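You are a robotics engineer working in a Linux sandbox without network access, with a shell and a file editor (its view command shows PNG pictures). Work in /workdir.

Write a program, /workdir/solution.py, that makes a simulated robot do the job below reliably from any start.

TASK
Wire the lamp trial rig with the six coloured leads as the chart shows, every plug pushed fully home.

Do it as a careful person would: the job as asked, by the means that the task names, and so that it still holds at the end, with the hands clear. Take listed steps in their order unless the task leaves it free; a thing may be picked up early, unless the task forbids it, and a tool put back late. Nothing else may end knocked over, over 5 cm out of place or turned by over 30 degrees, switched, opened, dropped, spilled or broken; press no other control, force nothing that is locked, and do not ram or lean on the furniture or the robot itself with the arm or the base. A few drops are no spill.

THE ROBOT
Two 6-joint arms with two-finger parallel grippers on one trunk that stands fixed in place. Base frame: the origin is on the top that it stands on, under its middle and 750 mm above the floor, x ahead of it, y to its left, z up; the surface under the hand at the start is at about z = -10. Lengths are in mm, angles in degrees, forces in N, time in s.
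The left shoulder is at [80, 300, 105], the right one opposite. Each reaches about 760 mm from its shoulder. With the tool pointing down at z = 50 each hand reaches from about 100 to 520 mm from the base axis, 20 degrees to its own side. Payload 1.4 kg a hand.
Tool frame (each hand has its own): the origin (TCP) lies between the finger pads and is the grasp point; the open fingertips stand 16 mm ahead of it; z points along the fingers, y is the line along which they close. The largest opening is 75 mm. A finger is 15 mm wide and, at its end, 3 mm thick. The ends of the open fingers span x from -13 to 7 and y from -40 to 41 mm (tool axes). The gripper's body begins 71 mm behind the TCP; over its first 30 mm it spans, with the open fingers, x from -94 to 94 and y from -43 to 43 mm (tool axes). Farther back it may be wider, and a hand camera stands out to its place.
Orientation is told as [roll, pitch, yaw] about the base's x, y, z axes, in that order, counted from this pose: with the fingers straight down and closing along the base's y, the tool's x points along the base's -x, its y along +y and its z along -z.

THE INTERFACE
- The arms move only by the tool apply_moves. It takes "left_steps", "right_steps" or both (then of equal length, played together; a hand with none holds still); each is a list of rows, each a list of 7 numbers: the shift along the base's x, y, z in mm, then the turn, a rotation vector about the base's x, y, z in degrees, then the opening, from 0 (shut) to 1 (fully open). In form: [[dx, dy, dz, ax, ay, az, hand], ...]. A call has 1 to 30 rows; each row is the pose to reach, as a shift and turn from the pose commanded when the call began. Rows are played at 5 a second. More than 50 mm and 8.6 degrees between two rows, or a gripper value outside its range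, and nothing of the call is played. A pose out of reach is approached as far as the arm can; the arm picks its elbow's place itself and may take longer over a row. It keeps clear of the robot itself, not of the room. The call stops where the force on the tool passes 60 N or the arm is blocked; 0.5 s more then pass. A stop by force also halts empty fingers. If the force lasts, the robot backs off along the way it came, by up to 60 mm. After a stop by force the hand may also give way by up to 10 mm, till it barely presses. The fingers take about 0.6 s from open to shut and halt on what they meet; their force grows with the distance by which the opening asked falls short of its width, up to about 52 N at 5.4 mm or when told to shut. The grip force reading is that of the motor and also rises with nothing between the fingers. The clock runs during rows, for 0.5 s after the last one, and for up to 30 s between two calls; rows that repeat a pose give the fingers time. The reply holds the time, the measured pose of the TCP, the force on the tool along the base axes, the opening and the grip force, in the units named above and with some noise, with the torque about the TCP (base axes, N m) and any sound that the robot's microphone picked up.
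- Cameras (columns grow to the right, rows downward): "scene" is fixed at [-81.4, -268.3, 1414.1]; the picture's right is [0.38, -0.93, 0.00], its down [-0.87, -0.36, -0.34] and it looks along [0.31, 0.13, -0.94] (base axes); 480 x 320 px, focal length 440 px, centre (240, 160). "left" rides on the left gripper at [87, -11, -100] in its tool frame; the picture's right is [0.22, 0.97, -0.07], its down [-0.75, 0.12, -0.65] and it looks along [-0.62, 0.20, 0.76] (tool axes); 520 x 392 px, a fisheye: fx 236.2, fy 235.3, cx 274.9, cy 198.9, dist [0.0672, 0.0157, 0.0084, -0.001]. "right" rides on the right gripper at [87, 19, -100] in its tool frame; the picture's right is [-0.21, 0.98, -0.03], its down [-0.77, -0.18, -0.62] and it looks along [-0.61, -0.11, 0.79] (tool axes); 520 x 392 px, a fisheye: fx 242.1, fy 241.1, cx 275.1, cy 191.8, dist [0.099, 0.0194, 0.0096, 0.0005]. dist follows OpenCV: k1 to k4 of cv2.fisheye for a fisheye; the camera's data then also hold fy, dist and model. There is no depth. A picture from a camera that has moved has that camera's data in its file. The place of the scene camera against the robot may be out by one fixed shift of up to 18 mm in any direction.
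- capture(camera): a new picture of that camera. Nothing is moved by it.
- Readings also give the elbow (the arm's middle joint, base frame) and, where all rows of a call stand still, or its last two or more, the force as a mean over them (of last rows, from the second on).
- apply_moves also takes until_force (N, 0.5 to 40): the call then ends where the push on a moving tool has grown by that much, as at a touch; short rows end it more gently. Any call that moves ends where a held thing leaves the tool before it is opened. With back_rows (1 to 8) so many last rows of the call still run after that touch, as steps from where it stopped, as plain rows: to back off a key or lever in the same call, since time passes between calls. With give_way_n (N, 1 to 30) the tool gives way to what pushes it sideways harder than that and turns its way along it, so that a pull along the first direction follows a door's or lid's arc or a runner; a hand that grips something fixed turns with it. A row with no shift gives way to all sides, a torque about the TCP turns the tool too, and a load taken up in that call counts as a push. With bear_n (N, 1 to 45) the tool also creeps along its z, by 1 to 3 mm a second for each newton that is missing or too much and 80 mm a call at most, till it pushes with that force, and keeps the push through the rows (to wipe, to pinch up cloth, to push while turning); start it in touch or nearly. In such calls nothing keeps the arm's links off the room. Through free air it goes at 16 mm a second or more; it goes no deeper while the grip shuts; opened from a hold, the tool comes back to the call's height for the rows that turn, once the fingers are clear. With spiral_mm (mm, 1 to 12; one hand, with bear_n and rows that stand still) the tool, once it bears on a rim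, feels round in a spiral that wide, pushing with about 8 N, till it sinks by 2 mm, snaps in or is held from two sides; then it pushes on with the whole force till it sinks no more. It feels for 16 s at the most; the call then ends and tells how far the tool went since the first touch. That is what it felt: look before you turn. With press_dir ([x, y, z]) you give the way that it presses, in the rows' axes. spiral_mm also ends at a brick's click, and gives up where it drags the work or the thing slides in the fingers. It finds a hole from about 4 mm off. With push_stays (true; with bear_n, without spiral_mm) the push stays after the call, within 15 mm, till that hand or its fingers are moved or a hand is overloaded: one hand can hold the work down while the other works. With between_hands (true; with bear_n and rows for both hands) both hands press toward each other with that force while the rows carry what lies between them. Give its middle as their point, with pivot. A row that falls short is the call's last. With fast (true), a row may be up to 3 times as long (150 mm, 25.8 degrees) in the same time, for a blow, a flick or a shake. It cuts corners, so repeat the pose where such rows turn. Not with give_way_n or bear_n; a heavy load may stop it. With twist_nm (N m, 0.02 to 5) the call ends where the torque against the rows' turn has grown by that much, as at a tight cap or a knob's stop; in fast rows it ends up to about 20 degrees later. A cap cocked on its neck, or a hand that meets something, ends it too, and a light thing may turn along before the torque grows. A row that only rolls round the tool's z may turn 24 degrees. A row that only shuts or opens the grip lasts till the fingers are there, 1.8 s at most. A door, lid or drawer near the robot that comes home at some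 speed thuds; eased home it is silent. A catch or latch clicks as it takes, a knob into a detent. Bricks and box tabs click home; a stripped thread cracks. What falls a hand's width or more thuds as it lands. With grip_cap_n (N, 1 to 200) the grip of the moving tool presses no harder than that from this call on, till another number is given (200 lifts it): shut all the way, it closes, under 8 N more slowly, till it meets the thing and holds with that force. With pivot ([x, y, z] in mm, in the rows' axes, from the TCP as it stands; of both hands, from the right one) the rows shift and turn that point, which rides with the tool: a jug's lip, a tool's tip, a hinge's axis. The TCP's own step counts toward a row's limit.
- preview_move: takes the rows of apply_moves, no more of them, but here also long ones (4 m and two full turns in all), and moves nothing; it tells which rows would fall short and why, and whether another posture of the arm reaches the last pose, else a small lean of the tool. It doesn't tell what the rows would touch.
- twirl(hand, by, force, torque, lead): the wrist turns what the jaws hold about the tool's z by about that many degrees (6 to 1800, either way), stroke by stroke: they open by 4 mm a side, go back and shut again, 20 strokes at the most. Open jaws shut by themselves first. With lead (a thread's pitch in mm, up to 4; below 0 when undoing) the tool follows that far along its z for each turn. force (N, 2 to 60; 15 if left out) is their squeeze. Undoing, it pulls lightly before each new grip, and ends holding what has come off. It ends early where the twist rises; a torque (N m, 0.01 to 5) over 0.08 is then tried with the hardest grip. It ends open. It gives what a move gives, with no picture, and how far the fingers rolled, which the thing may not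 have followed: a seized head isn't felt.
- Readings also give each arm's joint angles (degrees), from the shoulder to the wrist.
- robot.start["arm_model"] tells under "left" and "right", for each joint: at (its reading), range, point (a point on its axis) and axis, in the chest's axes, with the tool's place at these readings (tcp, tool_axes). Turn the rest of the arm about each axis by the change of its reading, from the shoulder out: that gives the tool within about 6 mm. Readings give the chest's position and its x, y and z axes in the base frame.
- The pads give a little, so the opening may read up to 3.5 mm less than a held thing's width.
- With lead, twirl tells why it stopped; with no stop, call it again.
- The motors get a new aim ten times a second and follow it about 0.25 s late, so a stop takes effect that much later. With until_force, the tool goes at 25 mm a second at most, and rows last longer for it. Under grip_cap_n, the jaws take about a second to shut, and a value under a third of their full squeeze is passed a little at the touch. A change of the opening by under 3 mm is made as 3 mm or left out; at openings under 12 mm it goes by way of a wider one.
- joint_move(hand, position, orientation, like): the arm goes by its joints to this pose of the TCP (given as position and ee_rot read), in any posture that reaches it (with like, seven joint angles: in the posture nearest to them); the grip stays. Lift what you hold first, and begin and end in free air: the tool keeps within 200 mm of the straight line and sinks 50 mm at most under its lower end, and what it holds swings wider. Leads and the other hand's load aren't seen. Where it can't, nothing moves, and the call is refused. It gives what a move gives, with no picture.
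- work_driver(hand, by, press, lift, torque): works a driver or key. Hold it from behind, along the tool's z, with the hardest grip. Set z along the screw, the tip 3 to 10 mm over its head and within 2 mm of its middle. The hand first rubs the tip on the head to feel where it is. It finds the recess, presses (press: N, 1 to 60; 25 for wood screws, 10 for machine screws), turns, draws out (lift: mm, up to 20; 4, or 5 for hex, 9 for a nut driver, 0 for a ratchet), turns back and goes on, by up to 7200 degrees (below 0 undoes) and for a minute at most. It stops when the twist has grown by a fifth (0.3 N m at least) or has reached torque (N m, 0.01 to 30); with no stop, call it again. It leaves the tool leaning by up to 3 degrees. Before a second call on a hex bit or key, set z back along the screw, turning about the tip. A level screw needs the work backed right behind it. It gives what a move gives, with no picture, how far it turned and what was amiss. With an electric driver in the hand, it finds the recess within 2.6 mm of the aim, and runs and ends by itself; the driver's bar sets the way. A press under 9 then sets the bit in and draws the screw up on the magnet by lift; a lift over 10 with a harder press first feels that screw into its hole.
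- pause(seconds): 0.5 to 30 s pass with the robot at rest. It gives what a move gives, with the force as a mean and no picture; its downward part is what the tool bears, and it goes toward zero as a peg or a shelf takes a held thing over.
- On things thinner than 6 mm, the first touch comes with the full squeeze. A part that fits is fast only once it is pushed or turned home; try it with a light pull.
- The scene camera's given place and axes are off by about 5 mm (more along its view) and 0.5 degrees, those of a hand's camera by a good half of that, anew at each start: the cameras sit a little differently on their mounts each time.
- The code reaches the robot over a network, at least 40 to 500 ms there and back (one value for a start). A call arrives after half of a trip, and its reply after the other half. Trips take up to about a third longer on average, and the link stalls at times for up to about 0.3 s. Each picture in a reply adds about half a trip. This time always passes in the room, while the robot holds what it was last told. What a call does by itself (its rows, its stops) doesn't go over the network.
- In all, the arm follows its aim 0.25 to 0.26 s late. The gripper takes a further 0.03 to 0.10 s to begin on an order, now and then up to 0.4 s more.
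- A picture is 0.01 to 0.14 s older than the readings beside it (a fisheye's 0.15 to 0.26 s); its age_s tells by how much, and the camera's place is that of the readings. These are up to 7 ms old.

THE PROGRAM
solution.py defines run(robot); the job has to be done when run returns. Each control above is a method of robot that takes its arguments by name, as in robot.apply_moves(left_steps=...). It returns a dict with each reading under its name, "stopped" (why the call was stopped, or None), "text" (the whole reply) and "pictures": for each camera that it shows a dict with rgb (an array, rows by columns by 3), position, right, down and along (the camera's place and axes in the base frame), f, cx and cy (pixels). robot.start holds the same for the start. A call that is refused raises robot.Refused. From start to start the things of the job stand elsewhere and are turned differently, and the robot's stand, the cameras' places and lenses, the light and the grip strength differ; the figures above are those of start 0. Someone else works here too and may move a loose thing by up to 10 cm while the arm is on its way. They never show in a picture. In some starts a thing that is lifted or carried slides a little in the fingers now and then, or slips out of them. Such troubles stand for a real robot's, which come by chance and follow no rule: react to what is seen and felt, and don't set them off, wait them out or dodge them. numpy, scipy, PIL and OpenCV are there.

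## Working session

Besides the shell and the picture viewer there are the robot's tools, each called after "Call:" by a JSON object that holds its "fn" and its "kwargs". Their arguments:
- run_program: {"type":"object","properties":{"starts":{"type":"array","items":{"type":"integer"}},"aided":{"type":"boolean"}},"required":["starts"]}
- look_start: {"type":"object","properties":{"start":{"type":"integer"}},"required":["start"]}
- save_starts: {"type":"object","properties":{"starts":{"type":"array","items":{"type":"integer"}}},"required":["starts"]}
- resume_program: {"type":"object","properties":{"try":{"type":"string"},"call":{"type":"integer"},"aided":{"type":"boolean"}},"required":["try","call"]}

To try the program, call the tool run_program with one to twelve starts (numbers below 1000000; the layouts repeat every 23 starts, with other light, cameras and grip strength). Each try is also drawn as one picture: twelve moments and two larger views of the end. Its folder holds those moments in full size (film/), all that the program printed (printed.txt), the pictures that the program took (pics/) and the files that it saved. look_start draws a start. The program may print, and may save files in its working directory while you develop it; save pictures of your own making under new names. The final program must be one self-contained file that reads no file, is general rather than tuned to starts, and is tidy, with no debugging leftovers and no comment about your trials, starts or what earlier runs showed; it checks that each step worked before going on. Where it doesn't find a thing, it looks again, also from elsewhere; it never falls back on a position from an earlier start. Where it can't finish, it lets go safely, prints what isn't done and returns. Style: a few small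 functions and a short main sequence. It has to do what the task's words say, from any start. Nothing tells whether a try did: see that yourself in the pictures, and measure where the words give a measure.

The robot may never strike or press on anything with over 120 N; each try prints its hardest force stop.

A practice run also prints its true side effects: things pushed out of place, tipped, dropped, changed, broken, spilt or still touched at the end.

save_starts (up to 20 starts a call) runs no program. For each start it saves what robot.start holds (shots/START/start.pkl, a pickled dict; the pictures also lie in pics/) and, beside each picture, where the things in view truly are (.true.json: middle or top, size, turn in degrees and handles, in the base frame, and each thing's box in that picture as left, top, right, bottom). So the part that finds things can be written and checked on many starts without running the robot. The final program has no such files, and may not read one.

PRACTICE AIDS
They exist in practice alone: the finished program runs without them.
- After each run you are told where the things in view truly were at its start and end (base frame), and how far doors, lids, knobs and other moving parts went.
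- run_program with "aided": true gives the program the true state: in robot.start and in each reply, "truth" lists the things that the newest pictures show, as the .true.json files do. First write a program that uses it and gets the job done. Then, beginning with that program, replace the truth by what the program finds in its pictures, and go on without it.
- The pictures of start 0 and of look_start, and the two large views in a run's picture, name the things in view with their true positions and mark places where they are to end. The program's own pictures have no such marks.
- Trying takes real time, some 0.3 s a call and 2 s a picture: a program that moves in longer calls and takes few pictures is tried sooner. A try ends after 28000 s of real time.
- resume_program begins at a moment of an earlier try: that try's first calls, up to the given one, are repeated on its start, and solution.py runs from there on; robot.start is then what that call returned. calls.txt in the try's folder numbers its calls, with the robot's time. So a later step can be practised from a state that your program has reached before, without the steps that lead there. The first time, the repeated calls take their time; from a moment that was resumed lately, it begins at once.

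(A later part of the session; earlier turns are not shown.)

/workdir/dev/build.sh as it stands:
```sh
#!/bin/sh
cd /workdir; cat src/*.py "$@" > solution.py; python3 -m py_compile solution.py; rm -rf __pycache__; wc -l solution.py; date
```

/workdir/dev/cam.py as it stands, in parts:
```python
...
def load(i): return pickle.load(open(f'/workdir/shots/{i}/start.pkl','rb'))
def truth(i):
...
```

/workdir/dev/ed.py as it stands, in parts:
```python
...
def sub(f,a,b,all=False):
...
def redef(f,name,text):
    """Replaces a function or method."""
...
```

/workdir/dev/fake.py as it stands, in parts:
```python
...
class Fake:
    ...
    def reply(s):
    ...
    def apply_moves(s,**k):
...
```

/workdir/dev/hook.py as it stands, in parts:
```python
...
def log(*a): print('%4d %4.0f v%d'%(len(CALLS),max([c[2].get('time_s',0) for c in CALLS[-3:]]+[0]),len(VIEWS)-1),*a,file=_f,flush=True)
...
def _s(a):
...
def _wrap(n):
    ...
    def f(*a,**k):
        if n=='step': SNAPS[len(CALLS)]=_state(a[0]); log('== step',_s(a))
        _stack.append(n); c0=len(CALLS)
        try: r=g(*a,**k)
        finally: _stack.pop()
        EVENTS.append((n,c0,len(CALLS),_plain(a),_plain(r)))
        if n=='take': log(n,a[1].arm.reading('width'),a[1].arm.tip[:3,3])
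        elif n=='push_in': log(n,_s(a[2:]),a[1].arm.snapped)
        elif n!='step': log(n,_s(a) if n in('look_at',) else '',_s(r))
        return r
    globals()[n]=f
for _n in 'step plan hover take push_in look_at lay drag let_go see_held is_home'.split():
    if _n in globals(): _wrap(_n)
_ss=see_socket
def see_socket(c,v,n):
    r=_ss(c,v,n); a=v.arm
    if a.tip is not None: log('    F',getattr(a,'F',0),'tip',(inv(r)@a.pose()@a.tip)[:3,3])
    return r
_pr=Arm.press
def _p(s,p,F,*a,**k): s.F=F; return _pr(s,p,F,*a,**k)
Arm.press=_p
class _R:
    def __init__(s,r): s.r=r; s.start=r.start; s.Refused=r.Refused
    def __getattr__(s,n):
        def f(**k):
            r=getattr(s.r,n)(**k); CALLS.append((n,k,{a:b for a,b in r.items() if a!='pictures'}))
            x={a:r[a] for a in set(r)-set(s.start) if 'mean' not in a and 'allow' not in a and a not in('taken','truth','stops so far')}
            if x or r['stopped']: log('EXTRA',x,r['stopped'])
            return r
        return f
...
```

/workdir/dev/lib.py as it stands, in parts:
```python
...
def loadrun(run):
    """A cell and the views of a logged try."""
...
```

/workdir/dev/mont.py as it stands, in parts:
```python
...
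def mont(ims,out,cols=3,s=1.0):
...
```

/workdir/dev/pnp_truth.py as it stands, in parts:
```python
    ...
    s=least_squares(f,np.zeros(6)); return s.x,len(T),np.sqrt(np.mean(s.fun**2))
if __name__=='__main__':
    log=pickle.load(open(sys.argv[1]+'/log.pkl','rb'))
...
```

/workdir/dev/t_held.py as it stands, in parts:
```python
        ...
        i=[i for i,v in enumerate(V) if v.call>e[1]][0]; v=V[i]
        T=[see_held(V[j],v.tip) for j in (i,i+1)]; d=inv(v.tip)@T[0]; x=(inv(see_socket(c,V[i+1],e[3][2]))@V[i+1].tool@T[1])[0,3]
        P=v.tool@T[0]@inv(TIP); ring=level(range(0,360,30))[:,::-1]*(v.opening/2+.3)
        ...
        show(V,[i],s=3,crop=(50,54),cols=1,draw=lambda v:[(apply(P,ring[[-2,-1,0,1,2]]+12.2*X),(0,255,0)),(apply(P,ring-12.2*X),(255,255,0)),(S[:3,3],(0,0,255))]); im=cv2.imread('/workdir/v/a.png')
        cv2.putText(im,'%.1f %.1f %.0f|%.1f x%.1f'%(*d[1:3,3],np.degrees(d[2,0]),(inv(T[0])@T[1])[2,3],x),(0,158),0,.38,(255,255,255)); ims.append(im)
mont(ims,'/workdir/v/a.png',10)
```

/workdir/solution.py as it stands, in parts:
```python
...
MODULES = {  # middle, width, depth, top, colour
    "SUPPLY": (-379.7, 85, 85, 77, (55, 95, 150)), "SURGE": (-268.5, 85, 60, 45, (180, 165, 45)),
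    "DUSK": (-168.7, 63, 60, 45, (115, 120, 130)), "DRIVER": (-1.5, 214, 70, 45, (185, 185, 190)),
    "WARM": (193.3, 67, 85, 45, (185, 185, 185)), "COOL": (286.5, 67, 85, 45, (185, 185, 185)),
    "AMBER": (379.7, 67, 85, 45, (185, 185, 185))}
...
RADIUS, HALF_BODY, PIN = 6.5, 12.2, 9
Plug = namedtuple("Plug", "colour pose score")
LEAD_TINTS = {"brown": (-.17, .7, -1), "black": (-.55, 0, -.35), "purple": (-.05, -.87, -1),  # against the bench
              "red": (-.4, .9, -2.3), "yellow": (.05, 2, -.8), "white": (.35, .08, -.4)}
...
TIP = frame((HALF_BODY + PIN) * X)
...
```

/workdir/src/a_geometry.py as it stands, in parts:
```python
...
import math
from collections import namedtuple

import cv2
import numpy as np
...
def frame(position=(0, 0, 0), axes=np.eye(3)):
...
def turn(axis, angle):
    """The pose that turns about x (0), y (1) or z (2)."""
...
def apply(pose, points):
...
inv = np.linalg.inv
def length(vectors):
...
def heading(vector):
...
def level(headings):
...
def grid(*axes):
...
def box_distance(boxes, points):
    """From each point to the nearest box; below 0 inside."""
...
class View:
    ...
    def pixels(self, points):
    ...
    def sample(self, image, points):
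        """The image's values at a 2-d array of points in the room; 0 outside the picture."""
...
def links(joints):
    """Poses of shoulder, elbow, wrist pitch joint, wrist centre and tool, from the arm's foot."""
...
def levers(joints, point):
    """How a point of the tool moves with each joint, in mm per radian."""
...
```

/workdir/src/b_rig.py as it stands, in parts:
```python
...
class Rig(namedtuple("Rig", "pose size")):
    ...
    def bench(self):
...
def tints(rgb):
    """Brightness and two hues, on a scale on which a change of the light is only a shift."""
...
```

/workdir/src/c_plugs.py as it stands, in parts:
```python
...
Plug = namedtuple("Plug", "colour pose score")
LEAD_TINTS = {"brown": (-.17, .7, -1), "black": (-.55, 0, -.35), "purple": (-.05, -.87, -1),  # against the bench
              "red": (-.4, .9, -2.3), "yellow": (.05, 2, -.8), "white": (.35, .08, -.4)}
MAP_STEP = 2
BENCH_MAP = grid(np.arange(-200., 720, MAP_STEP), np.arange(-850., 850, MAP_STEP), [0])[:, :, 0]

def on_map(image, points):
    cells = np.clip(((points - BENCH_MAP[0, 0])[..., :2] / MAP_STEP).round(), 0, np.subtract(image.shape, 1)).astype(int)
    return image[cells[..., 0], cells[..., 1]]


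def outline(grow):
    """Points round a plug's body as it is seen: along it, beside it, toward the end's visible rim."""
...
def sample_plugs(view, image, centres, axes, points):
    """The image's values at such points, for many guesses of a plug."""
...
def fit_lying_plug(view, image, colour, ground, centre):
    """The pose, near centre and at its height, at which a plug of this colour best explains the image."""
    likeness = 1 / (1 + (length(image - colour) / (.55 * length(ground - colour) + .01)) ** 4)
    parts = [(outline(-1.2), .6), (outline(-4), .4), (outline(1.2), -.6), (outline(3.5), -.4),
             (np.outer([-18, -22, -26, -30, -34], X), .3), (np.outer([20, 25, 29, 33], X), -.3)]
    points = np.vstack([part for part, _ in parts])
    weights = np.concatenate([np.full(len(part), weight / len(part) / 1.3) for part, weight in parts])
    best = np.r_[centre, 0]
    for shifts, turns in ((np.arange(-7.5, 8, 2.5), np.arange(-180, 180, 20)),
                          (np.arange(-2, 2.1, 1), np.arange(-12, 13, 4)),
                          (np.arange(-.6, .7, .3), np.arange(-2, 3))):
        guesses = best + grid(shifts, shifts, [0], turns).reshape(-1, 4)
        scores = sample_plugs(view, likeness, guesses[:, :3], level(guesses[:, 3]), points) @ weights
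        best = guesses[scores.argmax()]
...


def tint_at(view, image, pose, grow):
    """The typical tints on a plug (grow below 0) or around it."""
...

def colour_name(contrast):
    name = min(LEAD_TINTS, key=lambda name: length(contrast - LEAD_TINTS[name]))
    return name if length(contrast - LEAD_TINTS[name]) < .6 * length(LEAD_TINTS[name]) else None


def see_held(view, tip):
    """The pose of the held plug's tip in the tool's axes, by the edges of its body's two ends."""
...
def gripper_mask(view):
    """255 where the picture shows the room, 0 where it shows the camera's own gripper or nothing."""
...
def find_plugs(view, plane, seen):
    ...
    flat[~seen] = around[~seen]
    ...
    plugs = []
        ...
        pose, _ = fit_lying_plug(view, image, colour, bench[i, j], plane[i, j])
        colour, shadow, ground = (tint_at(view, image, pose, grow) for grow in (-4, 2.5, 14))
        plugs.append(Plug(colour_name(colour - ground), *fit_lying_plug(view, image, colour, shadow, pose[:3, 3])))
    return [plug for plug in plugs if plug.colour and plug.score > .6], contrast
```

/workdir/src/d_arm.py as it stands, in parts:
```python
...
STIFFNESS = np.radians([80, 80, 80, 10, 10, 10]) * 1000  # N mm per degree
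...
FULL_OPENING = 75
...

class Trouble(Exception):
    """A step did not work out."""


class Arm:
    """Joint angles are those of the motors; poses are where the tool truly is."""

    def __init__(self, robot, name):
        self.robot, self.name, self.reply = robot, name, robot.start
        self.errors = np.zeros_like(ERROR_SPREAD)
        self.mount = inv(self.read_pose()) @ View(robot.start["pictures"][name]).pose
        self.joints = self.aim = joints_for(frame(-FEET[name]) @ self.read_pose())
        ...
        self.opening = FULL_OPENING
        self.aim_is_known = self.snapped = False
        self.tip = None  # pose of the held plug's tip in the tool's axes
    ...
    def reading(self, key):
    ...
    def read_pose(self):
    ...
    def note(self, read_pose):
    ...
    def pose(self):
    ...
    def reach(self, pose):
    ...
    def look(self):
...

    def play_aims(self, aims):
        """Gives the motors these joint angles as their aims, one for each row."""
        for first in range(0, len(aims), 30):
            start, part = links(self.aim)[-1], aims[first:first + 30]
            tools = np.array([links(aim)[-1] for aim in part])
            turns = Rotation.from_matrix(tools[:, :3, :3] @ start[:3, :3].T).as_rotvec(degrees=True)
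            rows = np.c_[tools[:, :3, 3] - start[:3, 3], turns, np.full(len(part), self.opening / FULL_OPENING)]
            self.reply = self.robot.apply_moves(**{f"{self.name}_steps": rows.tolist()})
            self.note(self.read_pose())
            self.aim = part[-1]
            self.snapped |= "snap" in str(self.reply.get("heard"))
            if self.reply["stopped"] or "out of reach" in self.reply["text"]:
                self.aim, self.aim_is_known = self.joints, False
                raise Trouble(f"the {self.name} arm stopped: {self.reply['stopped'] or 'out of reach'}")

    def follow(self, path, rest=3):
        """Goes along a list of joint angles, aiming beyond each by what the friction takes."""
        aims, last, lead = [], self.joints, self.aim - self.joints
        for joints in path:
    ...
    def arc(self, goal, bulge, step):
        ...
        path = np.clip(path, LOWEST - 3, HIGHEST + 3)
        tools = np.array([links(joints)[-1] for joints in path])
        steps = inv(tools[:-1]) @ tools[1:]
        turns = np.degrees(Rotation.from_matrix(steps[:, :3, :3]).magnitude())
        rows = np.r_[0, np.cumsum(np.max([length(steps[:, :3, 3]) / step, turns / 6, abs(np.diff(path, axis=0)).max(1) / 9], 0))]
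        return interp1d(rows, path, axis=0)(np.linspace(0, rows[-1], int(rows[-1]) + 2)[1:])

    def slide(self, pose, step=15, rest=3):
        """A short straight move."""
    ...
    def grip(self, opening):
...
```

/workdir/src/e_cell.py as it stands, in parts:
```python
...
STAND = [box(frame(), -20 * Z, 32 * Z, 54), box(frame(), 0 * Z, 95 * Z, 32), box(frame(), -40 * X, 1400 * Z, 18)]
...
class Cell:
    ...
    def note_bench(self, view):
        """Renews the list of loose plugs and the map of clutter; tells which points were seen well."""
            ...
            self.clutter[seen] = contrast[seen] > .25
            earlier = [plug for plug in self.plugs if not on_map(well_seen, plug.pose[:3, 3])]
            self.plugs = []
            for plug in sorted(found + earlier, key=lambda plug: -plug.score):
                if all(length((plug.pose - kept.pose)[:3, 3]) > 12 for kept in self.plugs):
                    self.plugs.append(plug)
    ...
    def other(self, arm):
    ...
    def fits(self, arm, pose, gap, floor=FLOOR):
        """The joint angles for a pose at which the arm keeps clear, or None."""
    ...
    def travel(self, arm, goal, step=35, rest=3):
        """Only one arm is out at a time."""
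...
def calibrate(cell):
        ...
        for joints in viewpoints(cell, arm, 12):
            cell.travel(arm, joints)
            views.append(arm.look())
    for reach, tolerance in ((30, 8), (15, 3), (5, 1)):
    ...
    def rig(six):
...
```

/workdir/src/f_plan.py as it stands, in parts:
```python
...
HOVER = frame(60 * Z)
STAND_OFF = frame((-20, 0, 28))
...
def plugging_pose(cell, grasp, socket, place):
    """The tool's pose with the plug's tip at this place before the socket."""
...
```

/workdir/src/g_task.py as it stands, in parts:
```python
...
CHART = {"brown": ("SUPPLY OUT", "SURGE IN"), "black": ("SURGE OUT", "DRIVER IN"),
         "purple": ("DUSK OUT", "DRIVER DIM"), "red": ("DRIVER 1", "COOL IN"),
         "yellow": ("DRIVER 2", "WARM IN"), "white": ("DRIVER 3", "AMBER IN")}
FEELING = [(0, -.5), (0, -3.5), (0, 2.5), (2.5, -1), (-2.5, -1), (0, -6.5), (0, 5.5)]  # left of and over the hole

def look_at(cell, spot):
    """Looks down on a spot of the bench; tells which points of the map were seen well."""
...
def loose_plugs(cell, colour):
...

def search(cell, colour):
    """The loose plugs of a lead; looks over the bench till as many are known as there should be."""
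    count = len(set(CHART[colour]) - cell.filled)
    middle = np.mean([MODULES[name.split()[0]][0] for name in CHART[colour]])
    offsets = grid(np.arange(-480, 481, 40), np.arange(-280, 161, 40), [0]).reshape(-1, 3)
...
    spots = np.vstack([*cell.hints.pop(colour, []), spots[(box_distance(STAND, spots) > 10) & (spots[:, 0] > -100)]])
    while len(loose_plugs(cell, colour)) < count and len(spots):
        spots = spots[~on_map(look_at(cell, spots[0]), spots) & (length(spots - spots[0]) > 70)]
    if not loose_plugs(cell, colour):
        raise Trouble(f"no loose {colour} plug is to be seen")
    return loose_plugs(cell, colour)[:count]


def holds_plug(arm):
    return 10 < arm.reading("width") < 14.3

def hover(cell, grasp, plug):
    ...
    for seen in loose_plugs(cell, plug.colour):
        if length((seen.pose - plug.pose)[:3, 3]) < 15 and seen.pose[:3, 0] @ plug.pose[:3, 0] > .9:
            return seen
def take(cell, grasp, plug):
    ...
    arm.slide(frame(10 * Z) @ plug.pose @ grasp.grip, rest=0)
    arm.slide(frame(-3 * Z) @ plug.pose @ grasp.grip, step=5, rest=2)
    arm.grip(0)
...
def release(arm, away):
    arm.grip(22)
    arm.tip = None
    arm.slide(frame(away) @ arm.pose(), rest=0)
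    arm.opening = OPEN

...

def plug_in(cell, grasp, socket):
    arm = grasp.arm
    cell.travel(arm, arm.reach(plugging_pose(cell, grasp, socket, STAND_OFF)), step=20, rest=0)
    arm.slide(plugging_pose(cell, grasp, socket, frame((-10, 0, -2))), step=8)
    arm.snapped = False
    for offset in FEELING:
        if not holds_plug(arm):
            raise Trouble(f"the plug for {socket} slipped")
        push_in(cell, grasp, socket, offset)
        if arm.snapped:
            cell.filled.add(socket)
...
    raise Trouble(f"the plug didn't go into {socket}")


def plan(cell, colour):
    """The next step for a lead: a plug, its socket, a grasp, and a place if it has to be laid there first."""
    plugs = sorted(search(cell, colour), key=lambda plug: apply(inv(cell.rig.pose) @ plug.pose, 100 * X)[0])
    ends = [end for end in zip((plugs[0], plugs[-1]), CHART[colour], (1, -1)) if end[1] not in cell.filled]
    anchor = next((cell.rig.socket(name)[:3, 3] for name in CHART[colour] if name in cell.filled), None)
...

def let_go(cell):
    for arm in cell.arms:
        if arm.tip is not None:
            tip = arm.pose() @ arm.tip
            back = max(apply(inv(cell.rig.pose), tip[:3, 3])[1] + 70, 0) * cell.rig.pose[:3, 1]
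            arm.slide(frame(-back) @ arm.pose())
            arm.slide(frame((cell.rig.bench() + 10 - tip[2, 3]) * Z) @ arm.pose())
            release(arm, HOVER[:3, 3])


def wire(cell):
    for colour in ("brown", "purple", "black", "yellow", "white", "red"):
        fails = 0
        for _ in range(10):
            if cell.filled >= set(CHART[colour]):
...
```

View /workdir/v/a.png

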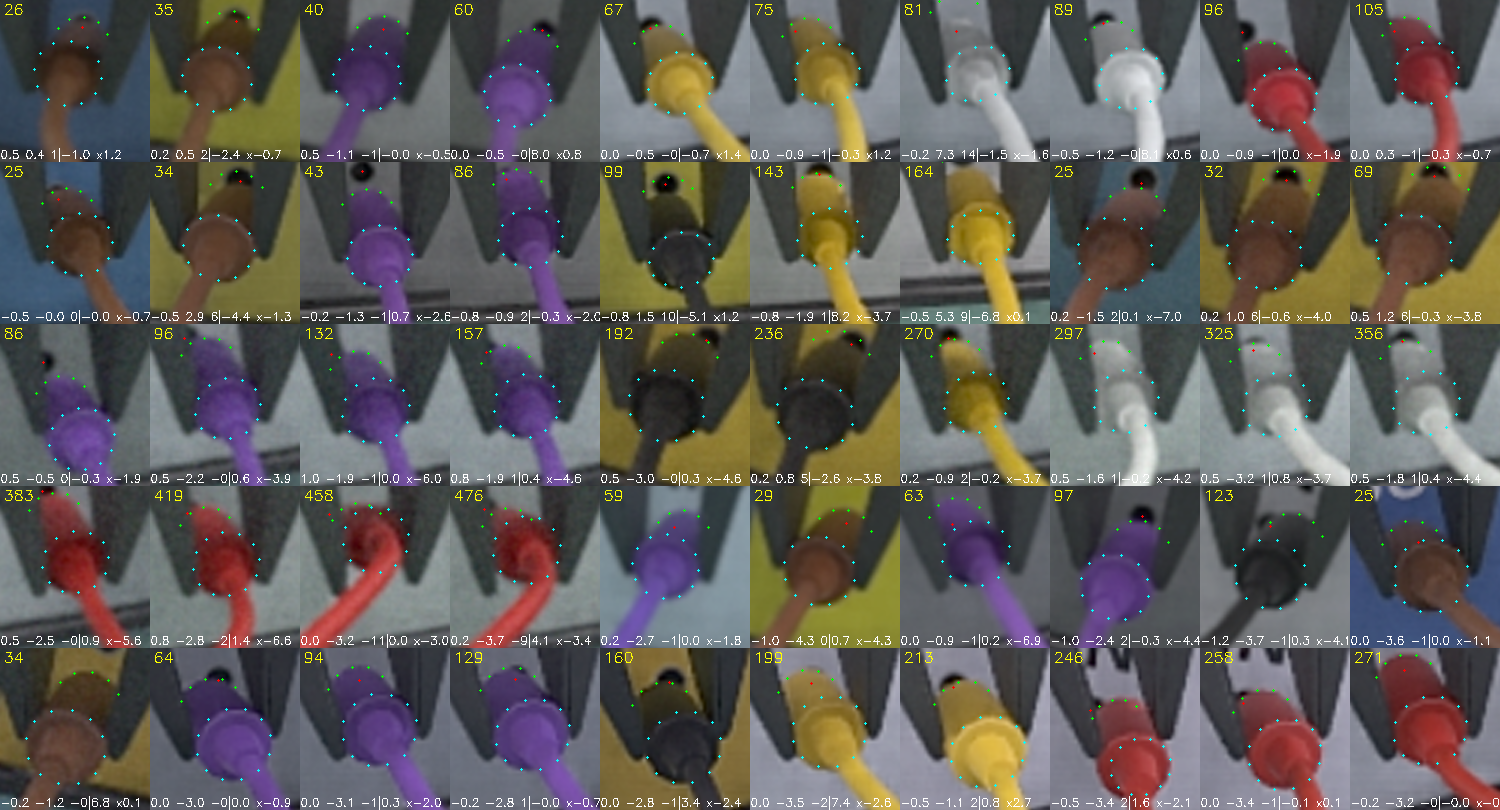

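```bash
cd /workdir/dev && python3 - <<'EOF'
from ed import *
redef('c','see_held','''
def see_held(views, tip):
    """The pose of the held plug's tip in the tool's axes, by the edges of its body's two ends."""
    images = [cv2.GaussianBlur(tints(view.rgb) * np.float32([2, .5, .5]), (0, 0), .6) for view in views]
    body, radius = tip @ inv(TIP), views[-1].opening / 2 + .3
    ups = np.arange(-10, 10.1, .25)
    shifts = grid([0], np.arange(-1.5, 1.6, .25), ups)[0]

    def edge(end, angles):
        inner, outer = (shifts.reshape(-1, 1, 3) + end * X + level(angles)[:, ::-1] * (radius + by) for by in (-.5, .5))
        steps = [view.sample(image, apply(view.tool @ body, inner)) - view.sample(image, apply(view.tool @ body, outer))
                 for view, image in zip(views, images)]
        return (length(steps) / (length(steps) + .15)).mean((0, 2)).reshape(shifts.shape[:2])

    rear, front = edge(-HALF_BODY, range(0, 360, 12)), edge(HALF_BODY, range(-50, 51, 10))
    scores = rear[:, :, None] + .5 * front[:, None] - .001 * ups[:, None] ** 2 - .015 * abs(ups[:, None] - ups)
    side, low, high = np.unravel_index(scores.argmax(), scores.shape)
    pitch = heading((2 * HALF_BODY, ups[low] - ups[high]))
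    return body @ frame((shifts[side, low] + shifts[side, high]) / 2) @ turn(1, pitch) @ TIP
''')
redef('d','play_aims','''
    def play_aims(self, aims):
        """Gives the motors these joint angles as their aims, one for each row; long steps take more rows."""
        corners = np.array([self.aim, *aims])
        aims = np.vstack([np.linspace(start, end, int(rows) + 2)[1:] for start, end, rows
                          in zip(corners, corners[1:], rows_needed(corners, 45, 8))])
        for part in np.split(aims, range(30, len(aims), 30)):
            start, tools = links(self.aim)[-1], np.array([links(aim)[-1] for aim in part])
            turns = Rotation.from_matrix(tools[:, :3, :3] @ start[:3, :3].T).as_rotvec(degrees=True)
            rows = np.c_[tools[:, :3, 3] - start[:3, 3], turns, np.full(len(part), self.opening / FULL_OPENING)]
            self.reply = self.robot.apply_moves(**{f"{self.name}_steps": rows.tolist()})
            self.note(self.read_pose())
            self.aim = part[-1]
            self.heard += str(self.reply.get("heard", ""))
            if self.reply["stopped"] or "out of reach" in self.reply["text"]:
                self.aim, self.aim_is_known = self.joints, False
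                raise Trouble(f"the {self.name} arm stopped: {self.reply['stopped'] or 'out of reach'}")
''')
sub('d','''class Trouble(Exception):
    """A step did not work out."""
''','''class Trouble(Exception):
    """A step did not work out."""


def rows_needed(path, shift, angle):
    """For each step of a path of joint angles, if the tool goes by this shift or angle in a row."""
    tools = np.array([links(joints)[-1] for joints in path])
    steps = inv(tools[:-1]) @ tools[1:]
    turns = np.degrees(Rotation.from_matrix(steps[:, :3, :3]).magnitude())
    return np.max([length(steps[:, :3, 3]) / shift, turns / angle, abs(np.diff(path, axis=0)).max(1) / (1.5 * angle)], 0)
''')
sub('d','''        tools = np.array([links(joints)[-1] for joints in path])
        steps = inv(tools[:-1]) @ tools[1:]
        turns = np.degrees(Rotation.from_matrix(steps[:, :3, :3]).magnitude())
        rows = np.r_[0, np.cumsum(np.max([length(steps[:, :3, 3]) / step, turns / 6, abs(np.diff(path, axis=0)).max(1) / 9], 0))]
''','''        rows = np.r_[0, np.cumsum(rows_needed(path, step, 6))]
''')
sub('d','self.aim_is_known = self.snapped = False','self.aim_is_known = False\n        self.heard = ""')
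redef('d','press','''
    def press(self, mouth, rows):
        """Each row is a place of the plug's tip from the mouth, and the force with which it shall push in."""
        postures = [(self.reach(mouth @ frame(place) @ inv(self.tip)), force) for *place, force in rows]
        self.play_aims([joints + levers(joints, self.tip[:3, 3]) @ mouth[:3, 0] * force / STIFFNESS
                        for joints, force in postures])
''')
sub('a','from collections import namedtuple\n','from collections import namedtuple\nfrom contextlib import suppress\n')
sub('g','[(0, -.5), (0, -3.5), (0, 2.5), (2.5, -1), (-2.5, -1), (0, -6.5), (0, 5.5)]','[(0, -.3), (0, 2.2), (0, -2.8), (2, 0), (-2, 0)]')
redef('g','see_tip','''
def tip_from(mouth, arm):
    return (inv(mouth) @ arm.pose() @ arm.tip)[:3, 3]


def set_on(cell, grasp, socket, mouth, offset):
    """Sets the pin on lightly, again and again till it lands at this offset; gives the mouth as then seen."""
    arm, aim = grasp.arm, np.subtract(offset, (0, 1))
    for _ in range(8):
        here = tip_from(mouth, arm)[1:]
        arm.press(mouth, [(-7, *here, -1)] * 2 + [(depth, *aim, 0) for depth in (-10, -10, -6, -3, 0)] + [(0, *aim, 1.5)] * 3)
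        view = arm.look()
        mouth = see_socket(cell, view, socket) @ turn(0, grasp.lean)
        tip, eye = tip_from(mouth, arm), (inv(mouth) @ view.pose)[:3, 3]
        landed = eye + (tip - eye) * eye[0] / (eye[0] - tip[0])
        arm.tip = frame(apply(inv(arm.pose()) @ mouth, landed), arm.tip[:3, :3])
        if length(landed[1:] - offset) < 1.7:
            return mouth
        aim = aim - .5 * (tip[1:] - offset)
    raise Trouble(f"the pin didn't meet {socket}")
''')
redef('g','push_in','''
def push_in(arm, mouth):
    """Pushes harder and harder as long as the pin sinks in; tells whether the plug snapped home."""
    arm.heard = ""
    for force in (8, 16, 24, 32, 42):
        place = tip_from(mouth, arm) + 3 * X
        with suppress(Trouble):
            arm.press(mouth, [(*place, push) for push in [force] * 4 + [1] * 3])
        if "snap" in arm.heard:
            return True
        if tip_from(mouth, arm)[0] < min(.1 * force, 2):
            break
    arm.press(mouth, [(0, *place[1:], push) for push in [-2 - tip_from(mouth, arm)[0]] * 3 + [0]])
    return False
''')
redef('g','plug_in','''
def plug_in(cell, grasp, socket):
    arm = grasp.arm
    views = [arm.look()]
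    cell.travel(arm, arm.reach(plugging_pose(cell, grasp, socket, STAND_OFF)), step=20, rest=0)
    views.append(arm.look())
    arm.slide(plugging_pose(cell, grasp, socket, frame((-12, 0, 2))), step=8)
    views.append(arm.look())
    arm.tip = see_held(views, arm.tip)
    mouth = see_socket(cell, views[-1], socket) @ turn(0, grasp.lean)
    for offset in FEELING:
        if not holds_plug(arm) or cell.fits(arm, mouth @ frame(PIN * X) @ inv(arm.tip), gap=-100, floor=10) is None:
            raise Trouble(f"the plug for {socket} slipped")
        mouth = set_on(cell, grasp, socket, mouth, offset)
        if push_in(arm, mouth):
            cell.filled.add(socket)
            return release(arm, cell.rig.pose[:3, :3] @ (0, -10, 40))
    raise Trouble(f"the plug didn't go into {socket}")
''')
sub('g','frame(-3 * Z) @ plug.pose','frame(-6 * Z) @ plug.pose')
sub('g','10 < arm.reading("width") < 14.3','11.2 < arm.reading("width") < 14.3')
redef('g','let_go','''
def let_go(cell):
    """Lays down what a hand holds, clear of the rig."""
    for arm in cell.arms:
        if arm.tip is not None:
            tip = (arm.pose() @ arm.tip)[:3, 3]
            back = max(apply(inv(cell.rig.pose), tip)[1] + 70, 0) * cell.rig.pose[:3, 1]
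            with suppress(Trouble):
                for shift in (-back, (cell.rig.bench() + 12 - tip[2]) * Z):
                    if arm.reading("width") > 2:
                        arm.slide(frame(shift) @ arm.pose(), rest=1)
            with suppress(Trouble):
                release(arm, HOVER[:3, 3])
''')
sub('g','''    arm.grip(22)
    arm.tip = None
''','''    arm.tip = None
    arm.grip(22)
''')
H='/workdir/dev/hook.py'
s=open(H).read(); a=s.index('_ss=see_socket'); b=s.index('class _R')
s=s[:a]+'''_ss=see_socket
def see_socket(c,v,n):
    r=_ss(c,v,n); a=v.arm
    if a.tip is not None: log('    F',1.5 if 'set_on' in _stack else 0,'tip',tip_from(r,a))
    return r
_sh=see_held
def see_held(v,t):
    r=_sh(v,t); d=inv(t)@r; log('held(%.1f,%.1f,%.0f)'%(*d[1:3,3],np.degrees(d[2,0]))); return r
_pr=Arm.press
def _p(s,m,rows):
    try: return _pr(s,m,rows)
    finally:
        if rows[0][3]>2: log('    F',rows[0][3],'tip',tip_from(m,s))
Arm.press=_p
'''+s[b:]
s=s.replace("log(n,_s(a[2:]),a[1].arm.snapped)","log(n,r)").replace(' see_held is_home',' is_home')
open(H,'w').write(s)
EOF
sed -i 's/T=\[see_held(V\[j\],v.tip) for j in (i,i+1)\]/T=[see_held(V[i:j],v.tip) for j in (i+3,i+1)]/' t_held.py; sed -i 's/ims.append(im)$/o+="%.1f %.0f|%.1f, "%(d[2,3],np.degrees(d[2,0]),(inv(T[0])@T[1])[2,3])\n  print(o)/; $d' t_held.py; python3 t_held.py 014_start0 015_start{1,2,3,4,6}
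cat > t_det.py <<'EOF'
"""Collects detections, labelled by the truth."""
from lib import *
import lib
def collect(run,every=1):
    c,V,C=loadrun(run); out=[]; miss=[]
    for i,v in enumerate(V):
        if v.tip is not None or i%every: continue
        c.plugs=[]; c.filled=v.filled; ws=c.note_bench(v); v.found=c.plugs; v.ws=ws
        v.T=[(t['name'].split()[0],np.array(t['centre'])) for t in C[v.call-1][2].get('truth',[]) if 'plug' in t['name']]
    W=[(i,v) for i,v in enumerate(V) if hasattr(v,'found')]
    pr=np.array([[*p.pose[:2,3],*t[:2]] for i,v in W for p in v.found for n,t in v.T if n==p.colour and p.score>.78 and length(t[:2]-p.pose[:2,3])<35])
    M=cv2.estimateAffinePartial2D(pr[:,2:].copy(),pr[:,:2].copy())[0]; z0=np.median([t[2] for i,v in W[:24] for n,t in v.T])
    for i,v in W:
        T=[(n,np.r_[M@[*t[:2],1],c.rig.bench()+6.5+t[2]-z0],t[2]-z0) for n,t in v.T]
        for p in v.found:
            m=[(n,dz) for n,t,dz in T if length(t[:2]-p.pose[:2,3])<12+2*dz and dz<20]; out.append((run,i,v,p,m[0][0] if m else None))
        for n,t,dz in T:
            if dz<20 and on_map(v.ws,t) and not any(length(t[:2]-p.pose[:2,3])<12+2*dz for p in v.found): miss.append((run,i,v,Plug(n,frame(t),dz/100),'miss'))
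    return out,miss
def crop(run,i,v,p,lab,n=110):
    x,y=v.pixels(p.pose[:3,3]); k=length((p.pose-v.pose)[:3,3])/120; M=np.array([[k,0,n/2-k*x],[0,k,n/2-k*y]]); im=cv2.warpAffine((255*(v.rgb[...,::-1]/255.)**.75).astype(np.uint8),M,(n,n),flags=cv2.INTER_CUBIC)
    for q in v.pixels(apply(p.pose,[(0,0,0),(21*(lab!='miss'),0,0)])): cv2.circle(im,tuple((M@[*q,1]).astype(int)),1,(0,0,255),-1)
    cv2.putText(im,'%s/%d %s %.2f'%(run.split('start')[1],i,p.colour[:2],p.score),(1,10),0,.36,(0,255,255)); return im
if __name__=='__main__':
    O=[];Ms=[]
    for run in sys.argv[1:]: o,m=collect(run); O+=o; Ms+=m
    for n in LEAD_TINTS: print(n,np.percentile([o[3].score for o in O if o[4]==n] or [0],[0,5,50]),sum(o[4]==n for o in O),'wrong',[o[3].colour for o in O if o[4]==n and o[3].colour!=n],'missed',sum(m[3].colour==n for m in Ms))
    F=sorted([o for o in O if o[4]!=o[3].colour],key=lambda o:-o[3].score); print(len(F),len(Ms))
    mont([crop(*o) for o in F[:42]+Ms[::len(Ms)//42+1]],'/workdir/v/a.png',14)
EOF
time python3 t_det.py 014_start0 015_start{1,2,3,4,5,6}
```

```text
-0.5 0|0.9, -1.5 -2|0.0, -1.0 0|-0.0, -0.5 -0|-0.0, -0.8 -0|0.0, -0.9 -1|0.0, -0.8 0|-1.6, -1.5 -0|0.3, -0.6 -1|0.3, 0.4 -1|0.3, 
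-0.0 0|-0.0, -0.8 -1|0.0, -1.0 0|-0.2, -0.9 2|0.0, -4.0 0|-0.2, -2.2 -0|0.3, -1.4 -2|-0.0, 
-1.6 1|-0.1, -2.4 1|0.0, -2.2 -0|0.2, -0.5 0|0.0, -2.0 -0|-0.2, -1.9 -1|0.1, -2.3 -0|0.2, -3.0 -0|0.0, -1.8 1|-0.1, -1.4 1|-0.2, -1.7 1|0.1, -2.8 1|-0.3, -1.9 1|-0.0, -2.2 -0|-0.2, -2.0 -0|-0.3, -2.6 -9|0.7, -2.6 -7|-0.7, 
-2.7 -1|0.0, 
-4.3 0|-0.0, -0.5 0|0.0, -3.1 1|0.3, -3.3 -1|-0.3, 
-3.2 -0|-0.0, -1.2 -0|0.0, -3.0 -0|0.0, -2.8 -0|-0.3, -3.2 1|0.3, -2.5 0|-0.0, -3.2 -0|0.1, -1.5 2|0.3, -3.0 3|-0.6, -3.4 -1|-0.0, -3.2 -0|-0.0, 
brown [0.6  0.67 0.82] 197 wrong [] missed 1
black [0.6  0.61 0.67] 118 wrong [] missed 60
purple [0.6  0.7  0.84] 277 wrong [] missed 1
red [0.6  0.7  0.83] 179 wrong ['brown', 'brown', 'brown', 'brown'] missed 1
yellow [0.6  0.66 0.81] 141 wrong [] missed 2
white [0.6  0.66 0.78] 34 wrong [] missed 6
183 71
real	2m45.372s
user	2m36.114s
sys	0m6.406s
```

View /workdir/v/a.png

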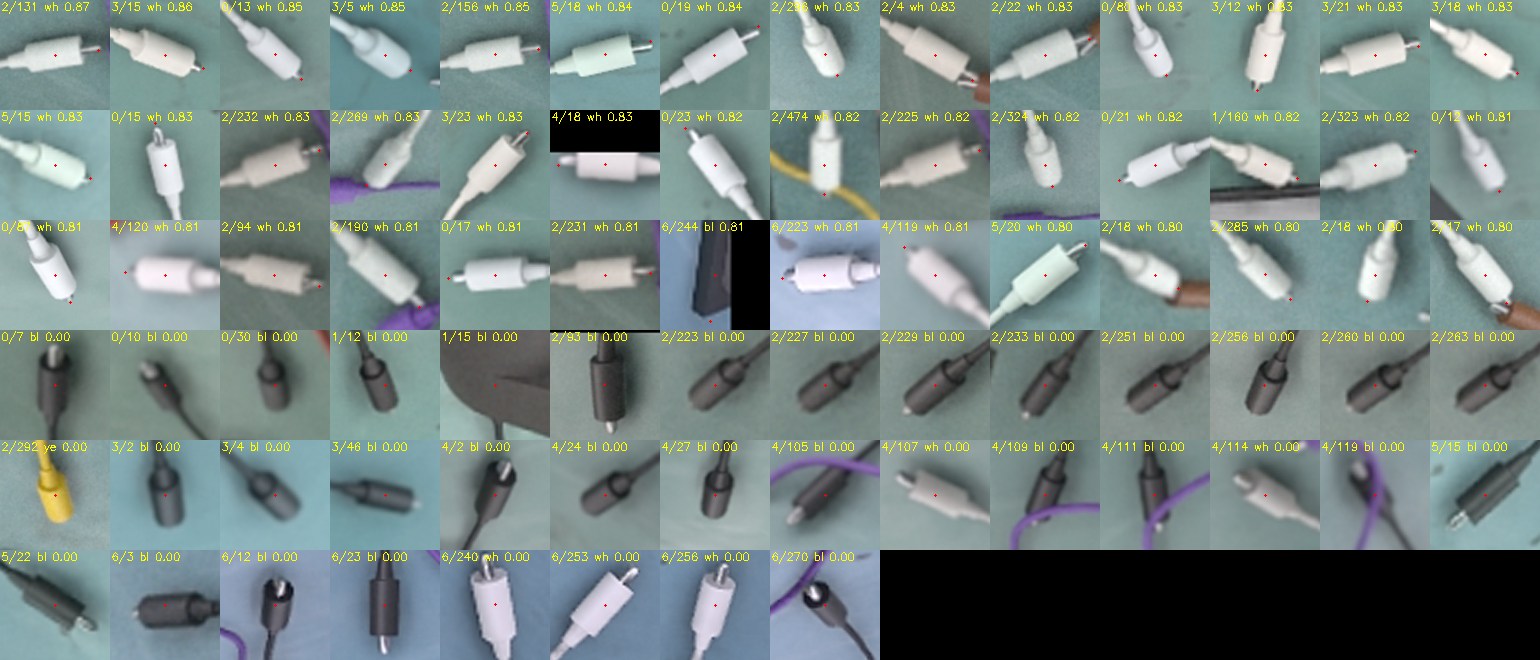

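```bash
cd /workdir/dev && python3 - <<'EOF'
from ed import *
sub('c','(length(image - colour) / (.55 * length(ground - colour) + .01)) ** 4)','((length(image - colour) + .02) / (length(image - ground) + .02)) ** 4)')
sub('c','(np.arange(-7.5, 8, 2.5), np.arange(-180, 180, 20))','(np.arange(-12, 13, 2), np.arange(-180, 180, 20))')
sub('c','        plugs.append(Plug(colour_name(colour - ground)','        plugs.append(Plug(colour_name(colour - ground)')
EOF
cat > t.py <<'EOF'
from t_det import *
class N(str): pass
old=lib.colour_name
def cn(x): n=N(min(LEAD_TINTS,key=lambda n:length(x-LEAD_TINTS[n]))); n.x=x; return n
lib.colour_name=cn
def f(run):
    o,m=collect(run); return [(r,i,str(p.colour),p.colour.x,p.score,l,crop(r,i,v,p,l),apply(np.eye(4),p.pose[:3,3])) for r,i,v,p,l in o],[crop(*x) for x in m]
import multiprocessing as mp
R=mp.Pool(2).map(f,sorted(os.listdir('/workdir/runs'))[-7:]); O=sum((r[0] for r in R),[]); M=sum((r[1] for r in R),[])
pickle.dump((O,M),open('det.pkl','wb'))
for n in LEAD_TINTS:
    G=[o for o in O if o[5]==n or n=='white' and o[2]==n and o[5] is None and o[4]>.8]; x=np.array([o[3] for o in G])
    print(n,len(G),np.percentile([o[4] for o in G],[2,10,50]),*np.percentile(x,[1,50,99],axis=0))
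F=sorted([o for o in O if o[5] is None and (o[2]!='white' or o[4]<.8)],key=lambda o:-o[4]); print(len(F),len(M))
mont([o[6] for o in F[:140:2]]+M[:28],'/workdir/v/a.png',14)
EOF
time python3 t.py
```

```text
brown 205 [0.71 0.8  0.94] [-0.46  0.56 -1.33] [-0.22  0.91 -1.09] [ 2.21  1.29 -0.66]
black 211 [0.62 0.69 0.87] [-0.74 -0.03 -0.62] [-0.42  0.11 -0.37] [-0.23  0.36 -0.08]
purple 287 [0.67 0.82 0.96] [-0.35 -1.03 -1.41] [-0.08 -0.8  -1.08] [ 2.65 -0.44 -0.65]
red 191 [0.7  0.83 0.94] [-0.57  0.62 -2.93] [-0.26  1.2  -2.3 ] [ 2.29  1.78 -1.49]
yellow 151 [0.67 0.79 0.94] [-0.37  1.29 -1.05] [ 0.02  2.41 -0.84] [ 0.41  2.94 -0.46]
white 159 [0.76 0.81 0.89] [ 0.    0.01 -0.72] [ 0.3   0.23 -0.43] [ 1.53  0.47 -0.06]
398 9
real	3m27.333s
user	5m8.908s
sys	0m29.998s
```

View /workdir/v/a.png

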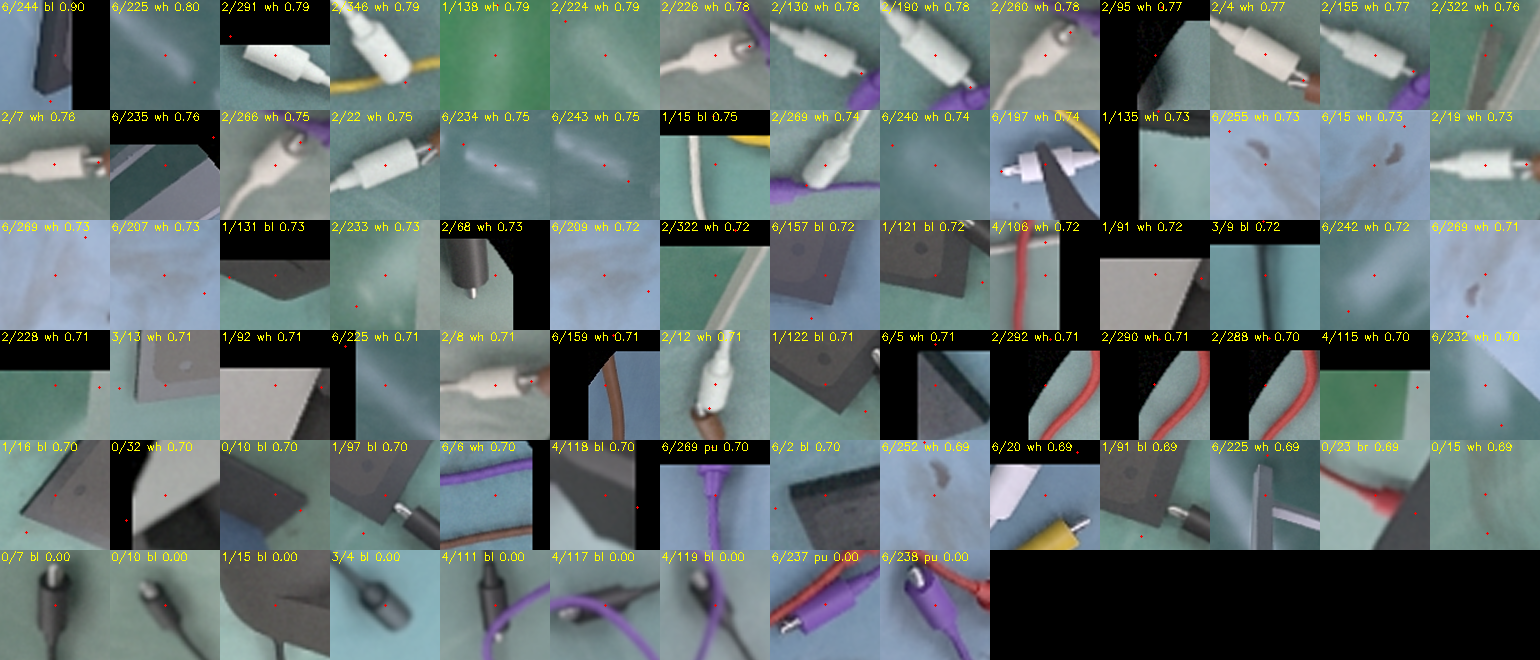

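```bash
cd /workdir/dev && cat > t.py <<'EOF'
from lib import *
O,M=pickle.load(open('det.pkl','rb'))
for n in ('brown','red'):
  for run in sorted({o[0] for o in O}):
    x=np.array([o[3] for o in O if o[5]==n and o[0]==run and o[3][0]<.8 and o[4]>.8]); print(n,run,len(x),np.median(x,0),'h2',np.percentile(x[:,2],[0,100]),'mix',np.percentile(x[:,2]+.7*x[:,1],[0,100]))
EOF
python3 t.py
```

```text
brown 014_start0 27 [-0.17  0.76 -1.05] h2 [-1.15 -0.84] mix [-0.61 -0.28]
brown 015_start1 23 [-0.26  0.94 -1.22] h2 [-1.33 -0.92] mix [-0.65 -0.34]
brown 015_start2 21 [-0.14  0.8  -1.07] h2 [-1.24 -0.88] mix [-0.55 -0.39]
brown 015_start3 26 [-0.22  1.11 -1.24] h2 [-1.39 -0.89] mix [-0.57 -0.35]
brown 015_start4 40 [-0.23  0.86 -1.12] h2 [-1.33 -0.69] mix [-0.63 -0.11]
brown 015_start5 19 [-0.19  1.03 -0.98] h2 [-1.14 -0.76] mix [-0.41 -0.12]
brown 015_start6 27 [-0.26  1.07 -1.12] h2 [-1.26 -0.94] mix [-0.5  -0.21]
red 014_start0 17 [-0.17  0.88 -2.28] h2 [-2.52 -1.55] mix [-1.83 -1.09]
red 015_start1 10 [-0.35  1.14 -2.42] h2 [-2.69 -2.04] mix [-1.74 -1.31]
red 015_start2 51 [-0.26  1.09 -2.26] h2 [-2.92 -1.62] mix [-1.9  -1.22]
red 015_start3 12 [-0.2   1.24 -2.39] h2 [-3.09 -1.36] mix [-1.99 -0.84]
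red 015_start4 29 [-0.29  1.22 -2.46] h2 [-2.89 -2.05] mix [-2.08 -1.28]
red 015_start5 7 [-0.36  1.66 -2.19] h2 [-2.4  -1.51] mix [-1.45 -0.79]
red 015_start6 50 [-0.28  1.46 -2.28] h2 [-2.67 -1.73] mix [-1.68 -0.88]
```

```bash
cd /workdir/dev && python3 - <<'EOF'
from ed import *
s=open('/workdir/src/c_plugs.py').read(); a=s.index('LEAD_TINTS = {'); b=s.index('MAP_STEP = 2')
open('/workdir/src/c_plugs.py','w').write(s[:a]+'''LEAD_TINTS = {"brown": (-.22, .92, -1.1), "black": (-.5, .1, -.38), "purple": (-.08, -.8, -1.1),  # against the bench
              "red": (-.28, 1.25, -2.3), "yellow": (0, 2.35, -.84), "white": (.3, .22, -.43)}
LIKELY, SURE = .62, .8  # scores of a plug
'''+s[b:])
redef('c','colour_name','''
def colour_name(contrast):
    miss, name = min((length(contrast - strength * np.array(tint)), name)
                     for name, tint in LEAD_TINTS.items() for strength in np.arange(.65, 1.3, .05))
    return name if miss < .5 * length(contrast) > .13 else None
''')
sub('c','''        colour, shadow, ground = (tint_at(view, image, pose, grow) for grow in (-4, 2.5, 14))
        plugs.append(Plug(colour_name(colour - ground), *fit_lying_plug(view, image, colour, shadow, pose[:3, 3])))
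    return [plug for plug in plugs if plug.colour and plug.score > .6], contrast
''','''        colour, shadow = (np.median(sample_outline(view, image, pose, grow), 0) for grow in (-4, 2.5))
        name = colour_name(colour - bench[i, j])
        if name and np.mean(sample_outline(view, gripper_mask(view), pose, 2.5) > 0) > .85:
            plugs.append(Plug(name, *fit_lying_plug(view, image, colour, shadow, pose[:3, 3])))
    return [plug for plug in plugs if plug.score > LIKELY and on_map(seen, plug.pose[:3, 3])], contrast
''')
redef('c','tint_at','''
def sample_outline(view, image, pose, grow):
    return sample_plugs(view, image, pose[None, :3, 3], pose[None, :3, 0], outline(grow))[0]
''')
redef('g','search','''
def search(cell, colour):
    """The loose plugs of a lead; looks over the bench till as many are surely known as there should be."""
    count = len(set(CHART[colour]) - cell.filled)
    middle = np.mean([MODULES[name.split()[0]][0] for name in CHART[colour]])
    offsets = grid(np.arange(-440, 441, 40), np.arange(-280, 161, 40), [0]).reshape(-1, 3)
    spots = apply(cell.rig.pose, offsets[length(offsets).argsort()] + (middle, -210, -SOCKET_HEIGHT))
    doubts = [plug.pose[:3, 3] for plug in loose_plugs(cell, colour) if plug.score < SURE]
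    spots = np.vstack([*cell.hints.pop(colour, []), *doubts, spots[(box_distance(STAND, spots) > 10) & (spots[:, 0] > -100)]])
    while sum(plug.score > SURE for plug in loose_plugs(cell, colour)) < count and len(spots):
        spots = spots[~on_map(look_at(cell, spots[0]), spots) & (length(spots - spots[0]) > 70)]
    if not loose_plugs(cell, colour):
        raise Trouble(f"no loose {colour} plug is to be seen")
    return loose_plugs(cell, colour)[:count]
''')
sub('e','''            earlier = [plug for plug in self.plugs if not on_map(well_seen, plug.pose[:3, 3])]
''','''            earlier = [plug for plug in self.plugs
                       if not on_map(well_seen, plug.pose[:3, 3]) or any(apart(plug, new) < 6 for new in found)]
''')
sub('e','length((plug.pose - kept.pose)[:3, 3]) > 12','apart(plug, kept) > (22 if plug.colour == kept.colour else 10)')
sub('c','def on_map(image, points):','''def apart(plug, other):
    return length((plug.pose - other.pose)[:3, 3])


def on_map(image, points):''')
sub('g','length((seen.pose - plug.pose)[:3, 3]) < 15','apart(seen, plug) < 15')
sub('g','''            cell.travel(arm, joints)
            return cell.note_bench(arm.look())''','''            with suppress(Trouble):
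                cell.travel(arm, joints)
                return cell.note_bench(arm.look())''')
EOF
cd ..; grep -A3 "^ 48[0-4]" runs/015_start4/dev.txt | cut -c1-300 | head -8;  grep  "^ 50[0-2]" runs/015_start1/dev.txt | cut -c1-300 | head -8; dev/build.sh dev/hook.py
```

```text
 483  710 v164 let_go  None
 483  710 v164 == step [black]
 484  713 v164 EXTRA {'left hand out of reach, approached as far as the arm can': 'row 13 (row 13: joint 4 at its end (1 is at the shoulder); short by 16.0 mm and 6.0 degrees)'} None
 484  713 v164 TROUBLE the left arm stopped: out of reach
 484  713 v164 let_go  None
 484  713 v164 == step [yellow]
 484  713 v164 plan  [yellow(308,-247,11|88) 0.80 DRIVER 2 right(t35,l0) None]
 488  723 v165 hover  yellow(309,-249,11|90) 0.84
 500  756 v181     F 17 tip [6.1 0.1 2.1]
 501  758 v181 EXTRA {'stopped in row 5 (right hand)': 'the arm was blocked; the commanded pose is now the measured one'} stopped in row 5 (right hand): the arm was blocked; the commanded pose is now the measured one
 501  758 v181 TROUBLE the right arm stopped: stopped in row 5 (right hand): the arm was blocked; the commanded pose is now the measured one
 502  760 v181 EXTRA {'right hand out of reach, approached as far as the arm can': "row 3 (row 3: the arm would meet the robot's body; short by 17.0 mm and 0.0 degrees)"} None
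 502  760 v181 Traceback (most recent call last):
 502  760 v181 end ['AMBER IN', 'COOL IN', 'DRIVER 1', 'DRIVER 2', 'DRIVER 3', 'DRIVER DIM', 'DRIVER IN'] real 957
1136 solution.py
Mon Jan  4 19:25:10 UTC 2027
```

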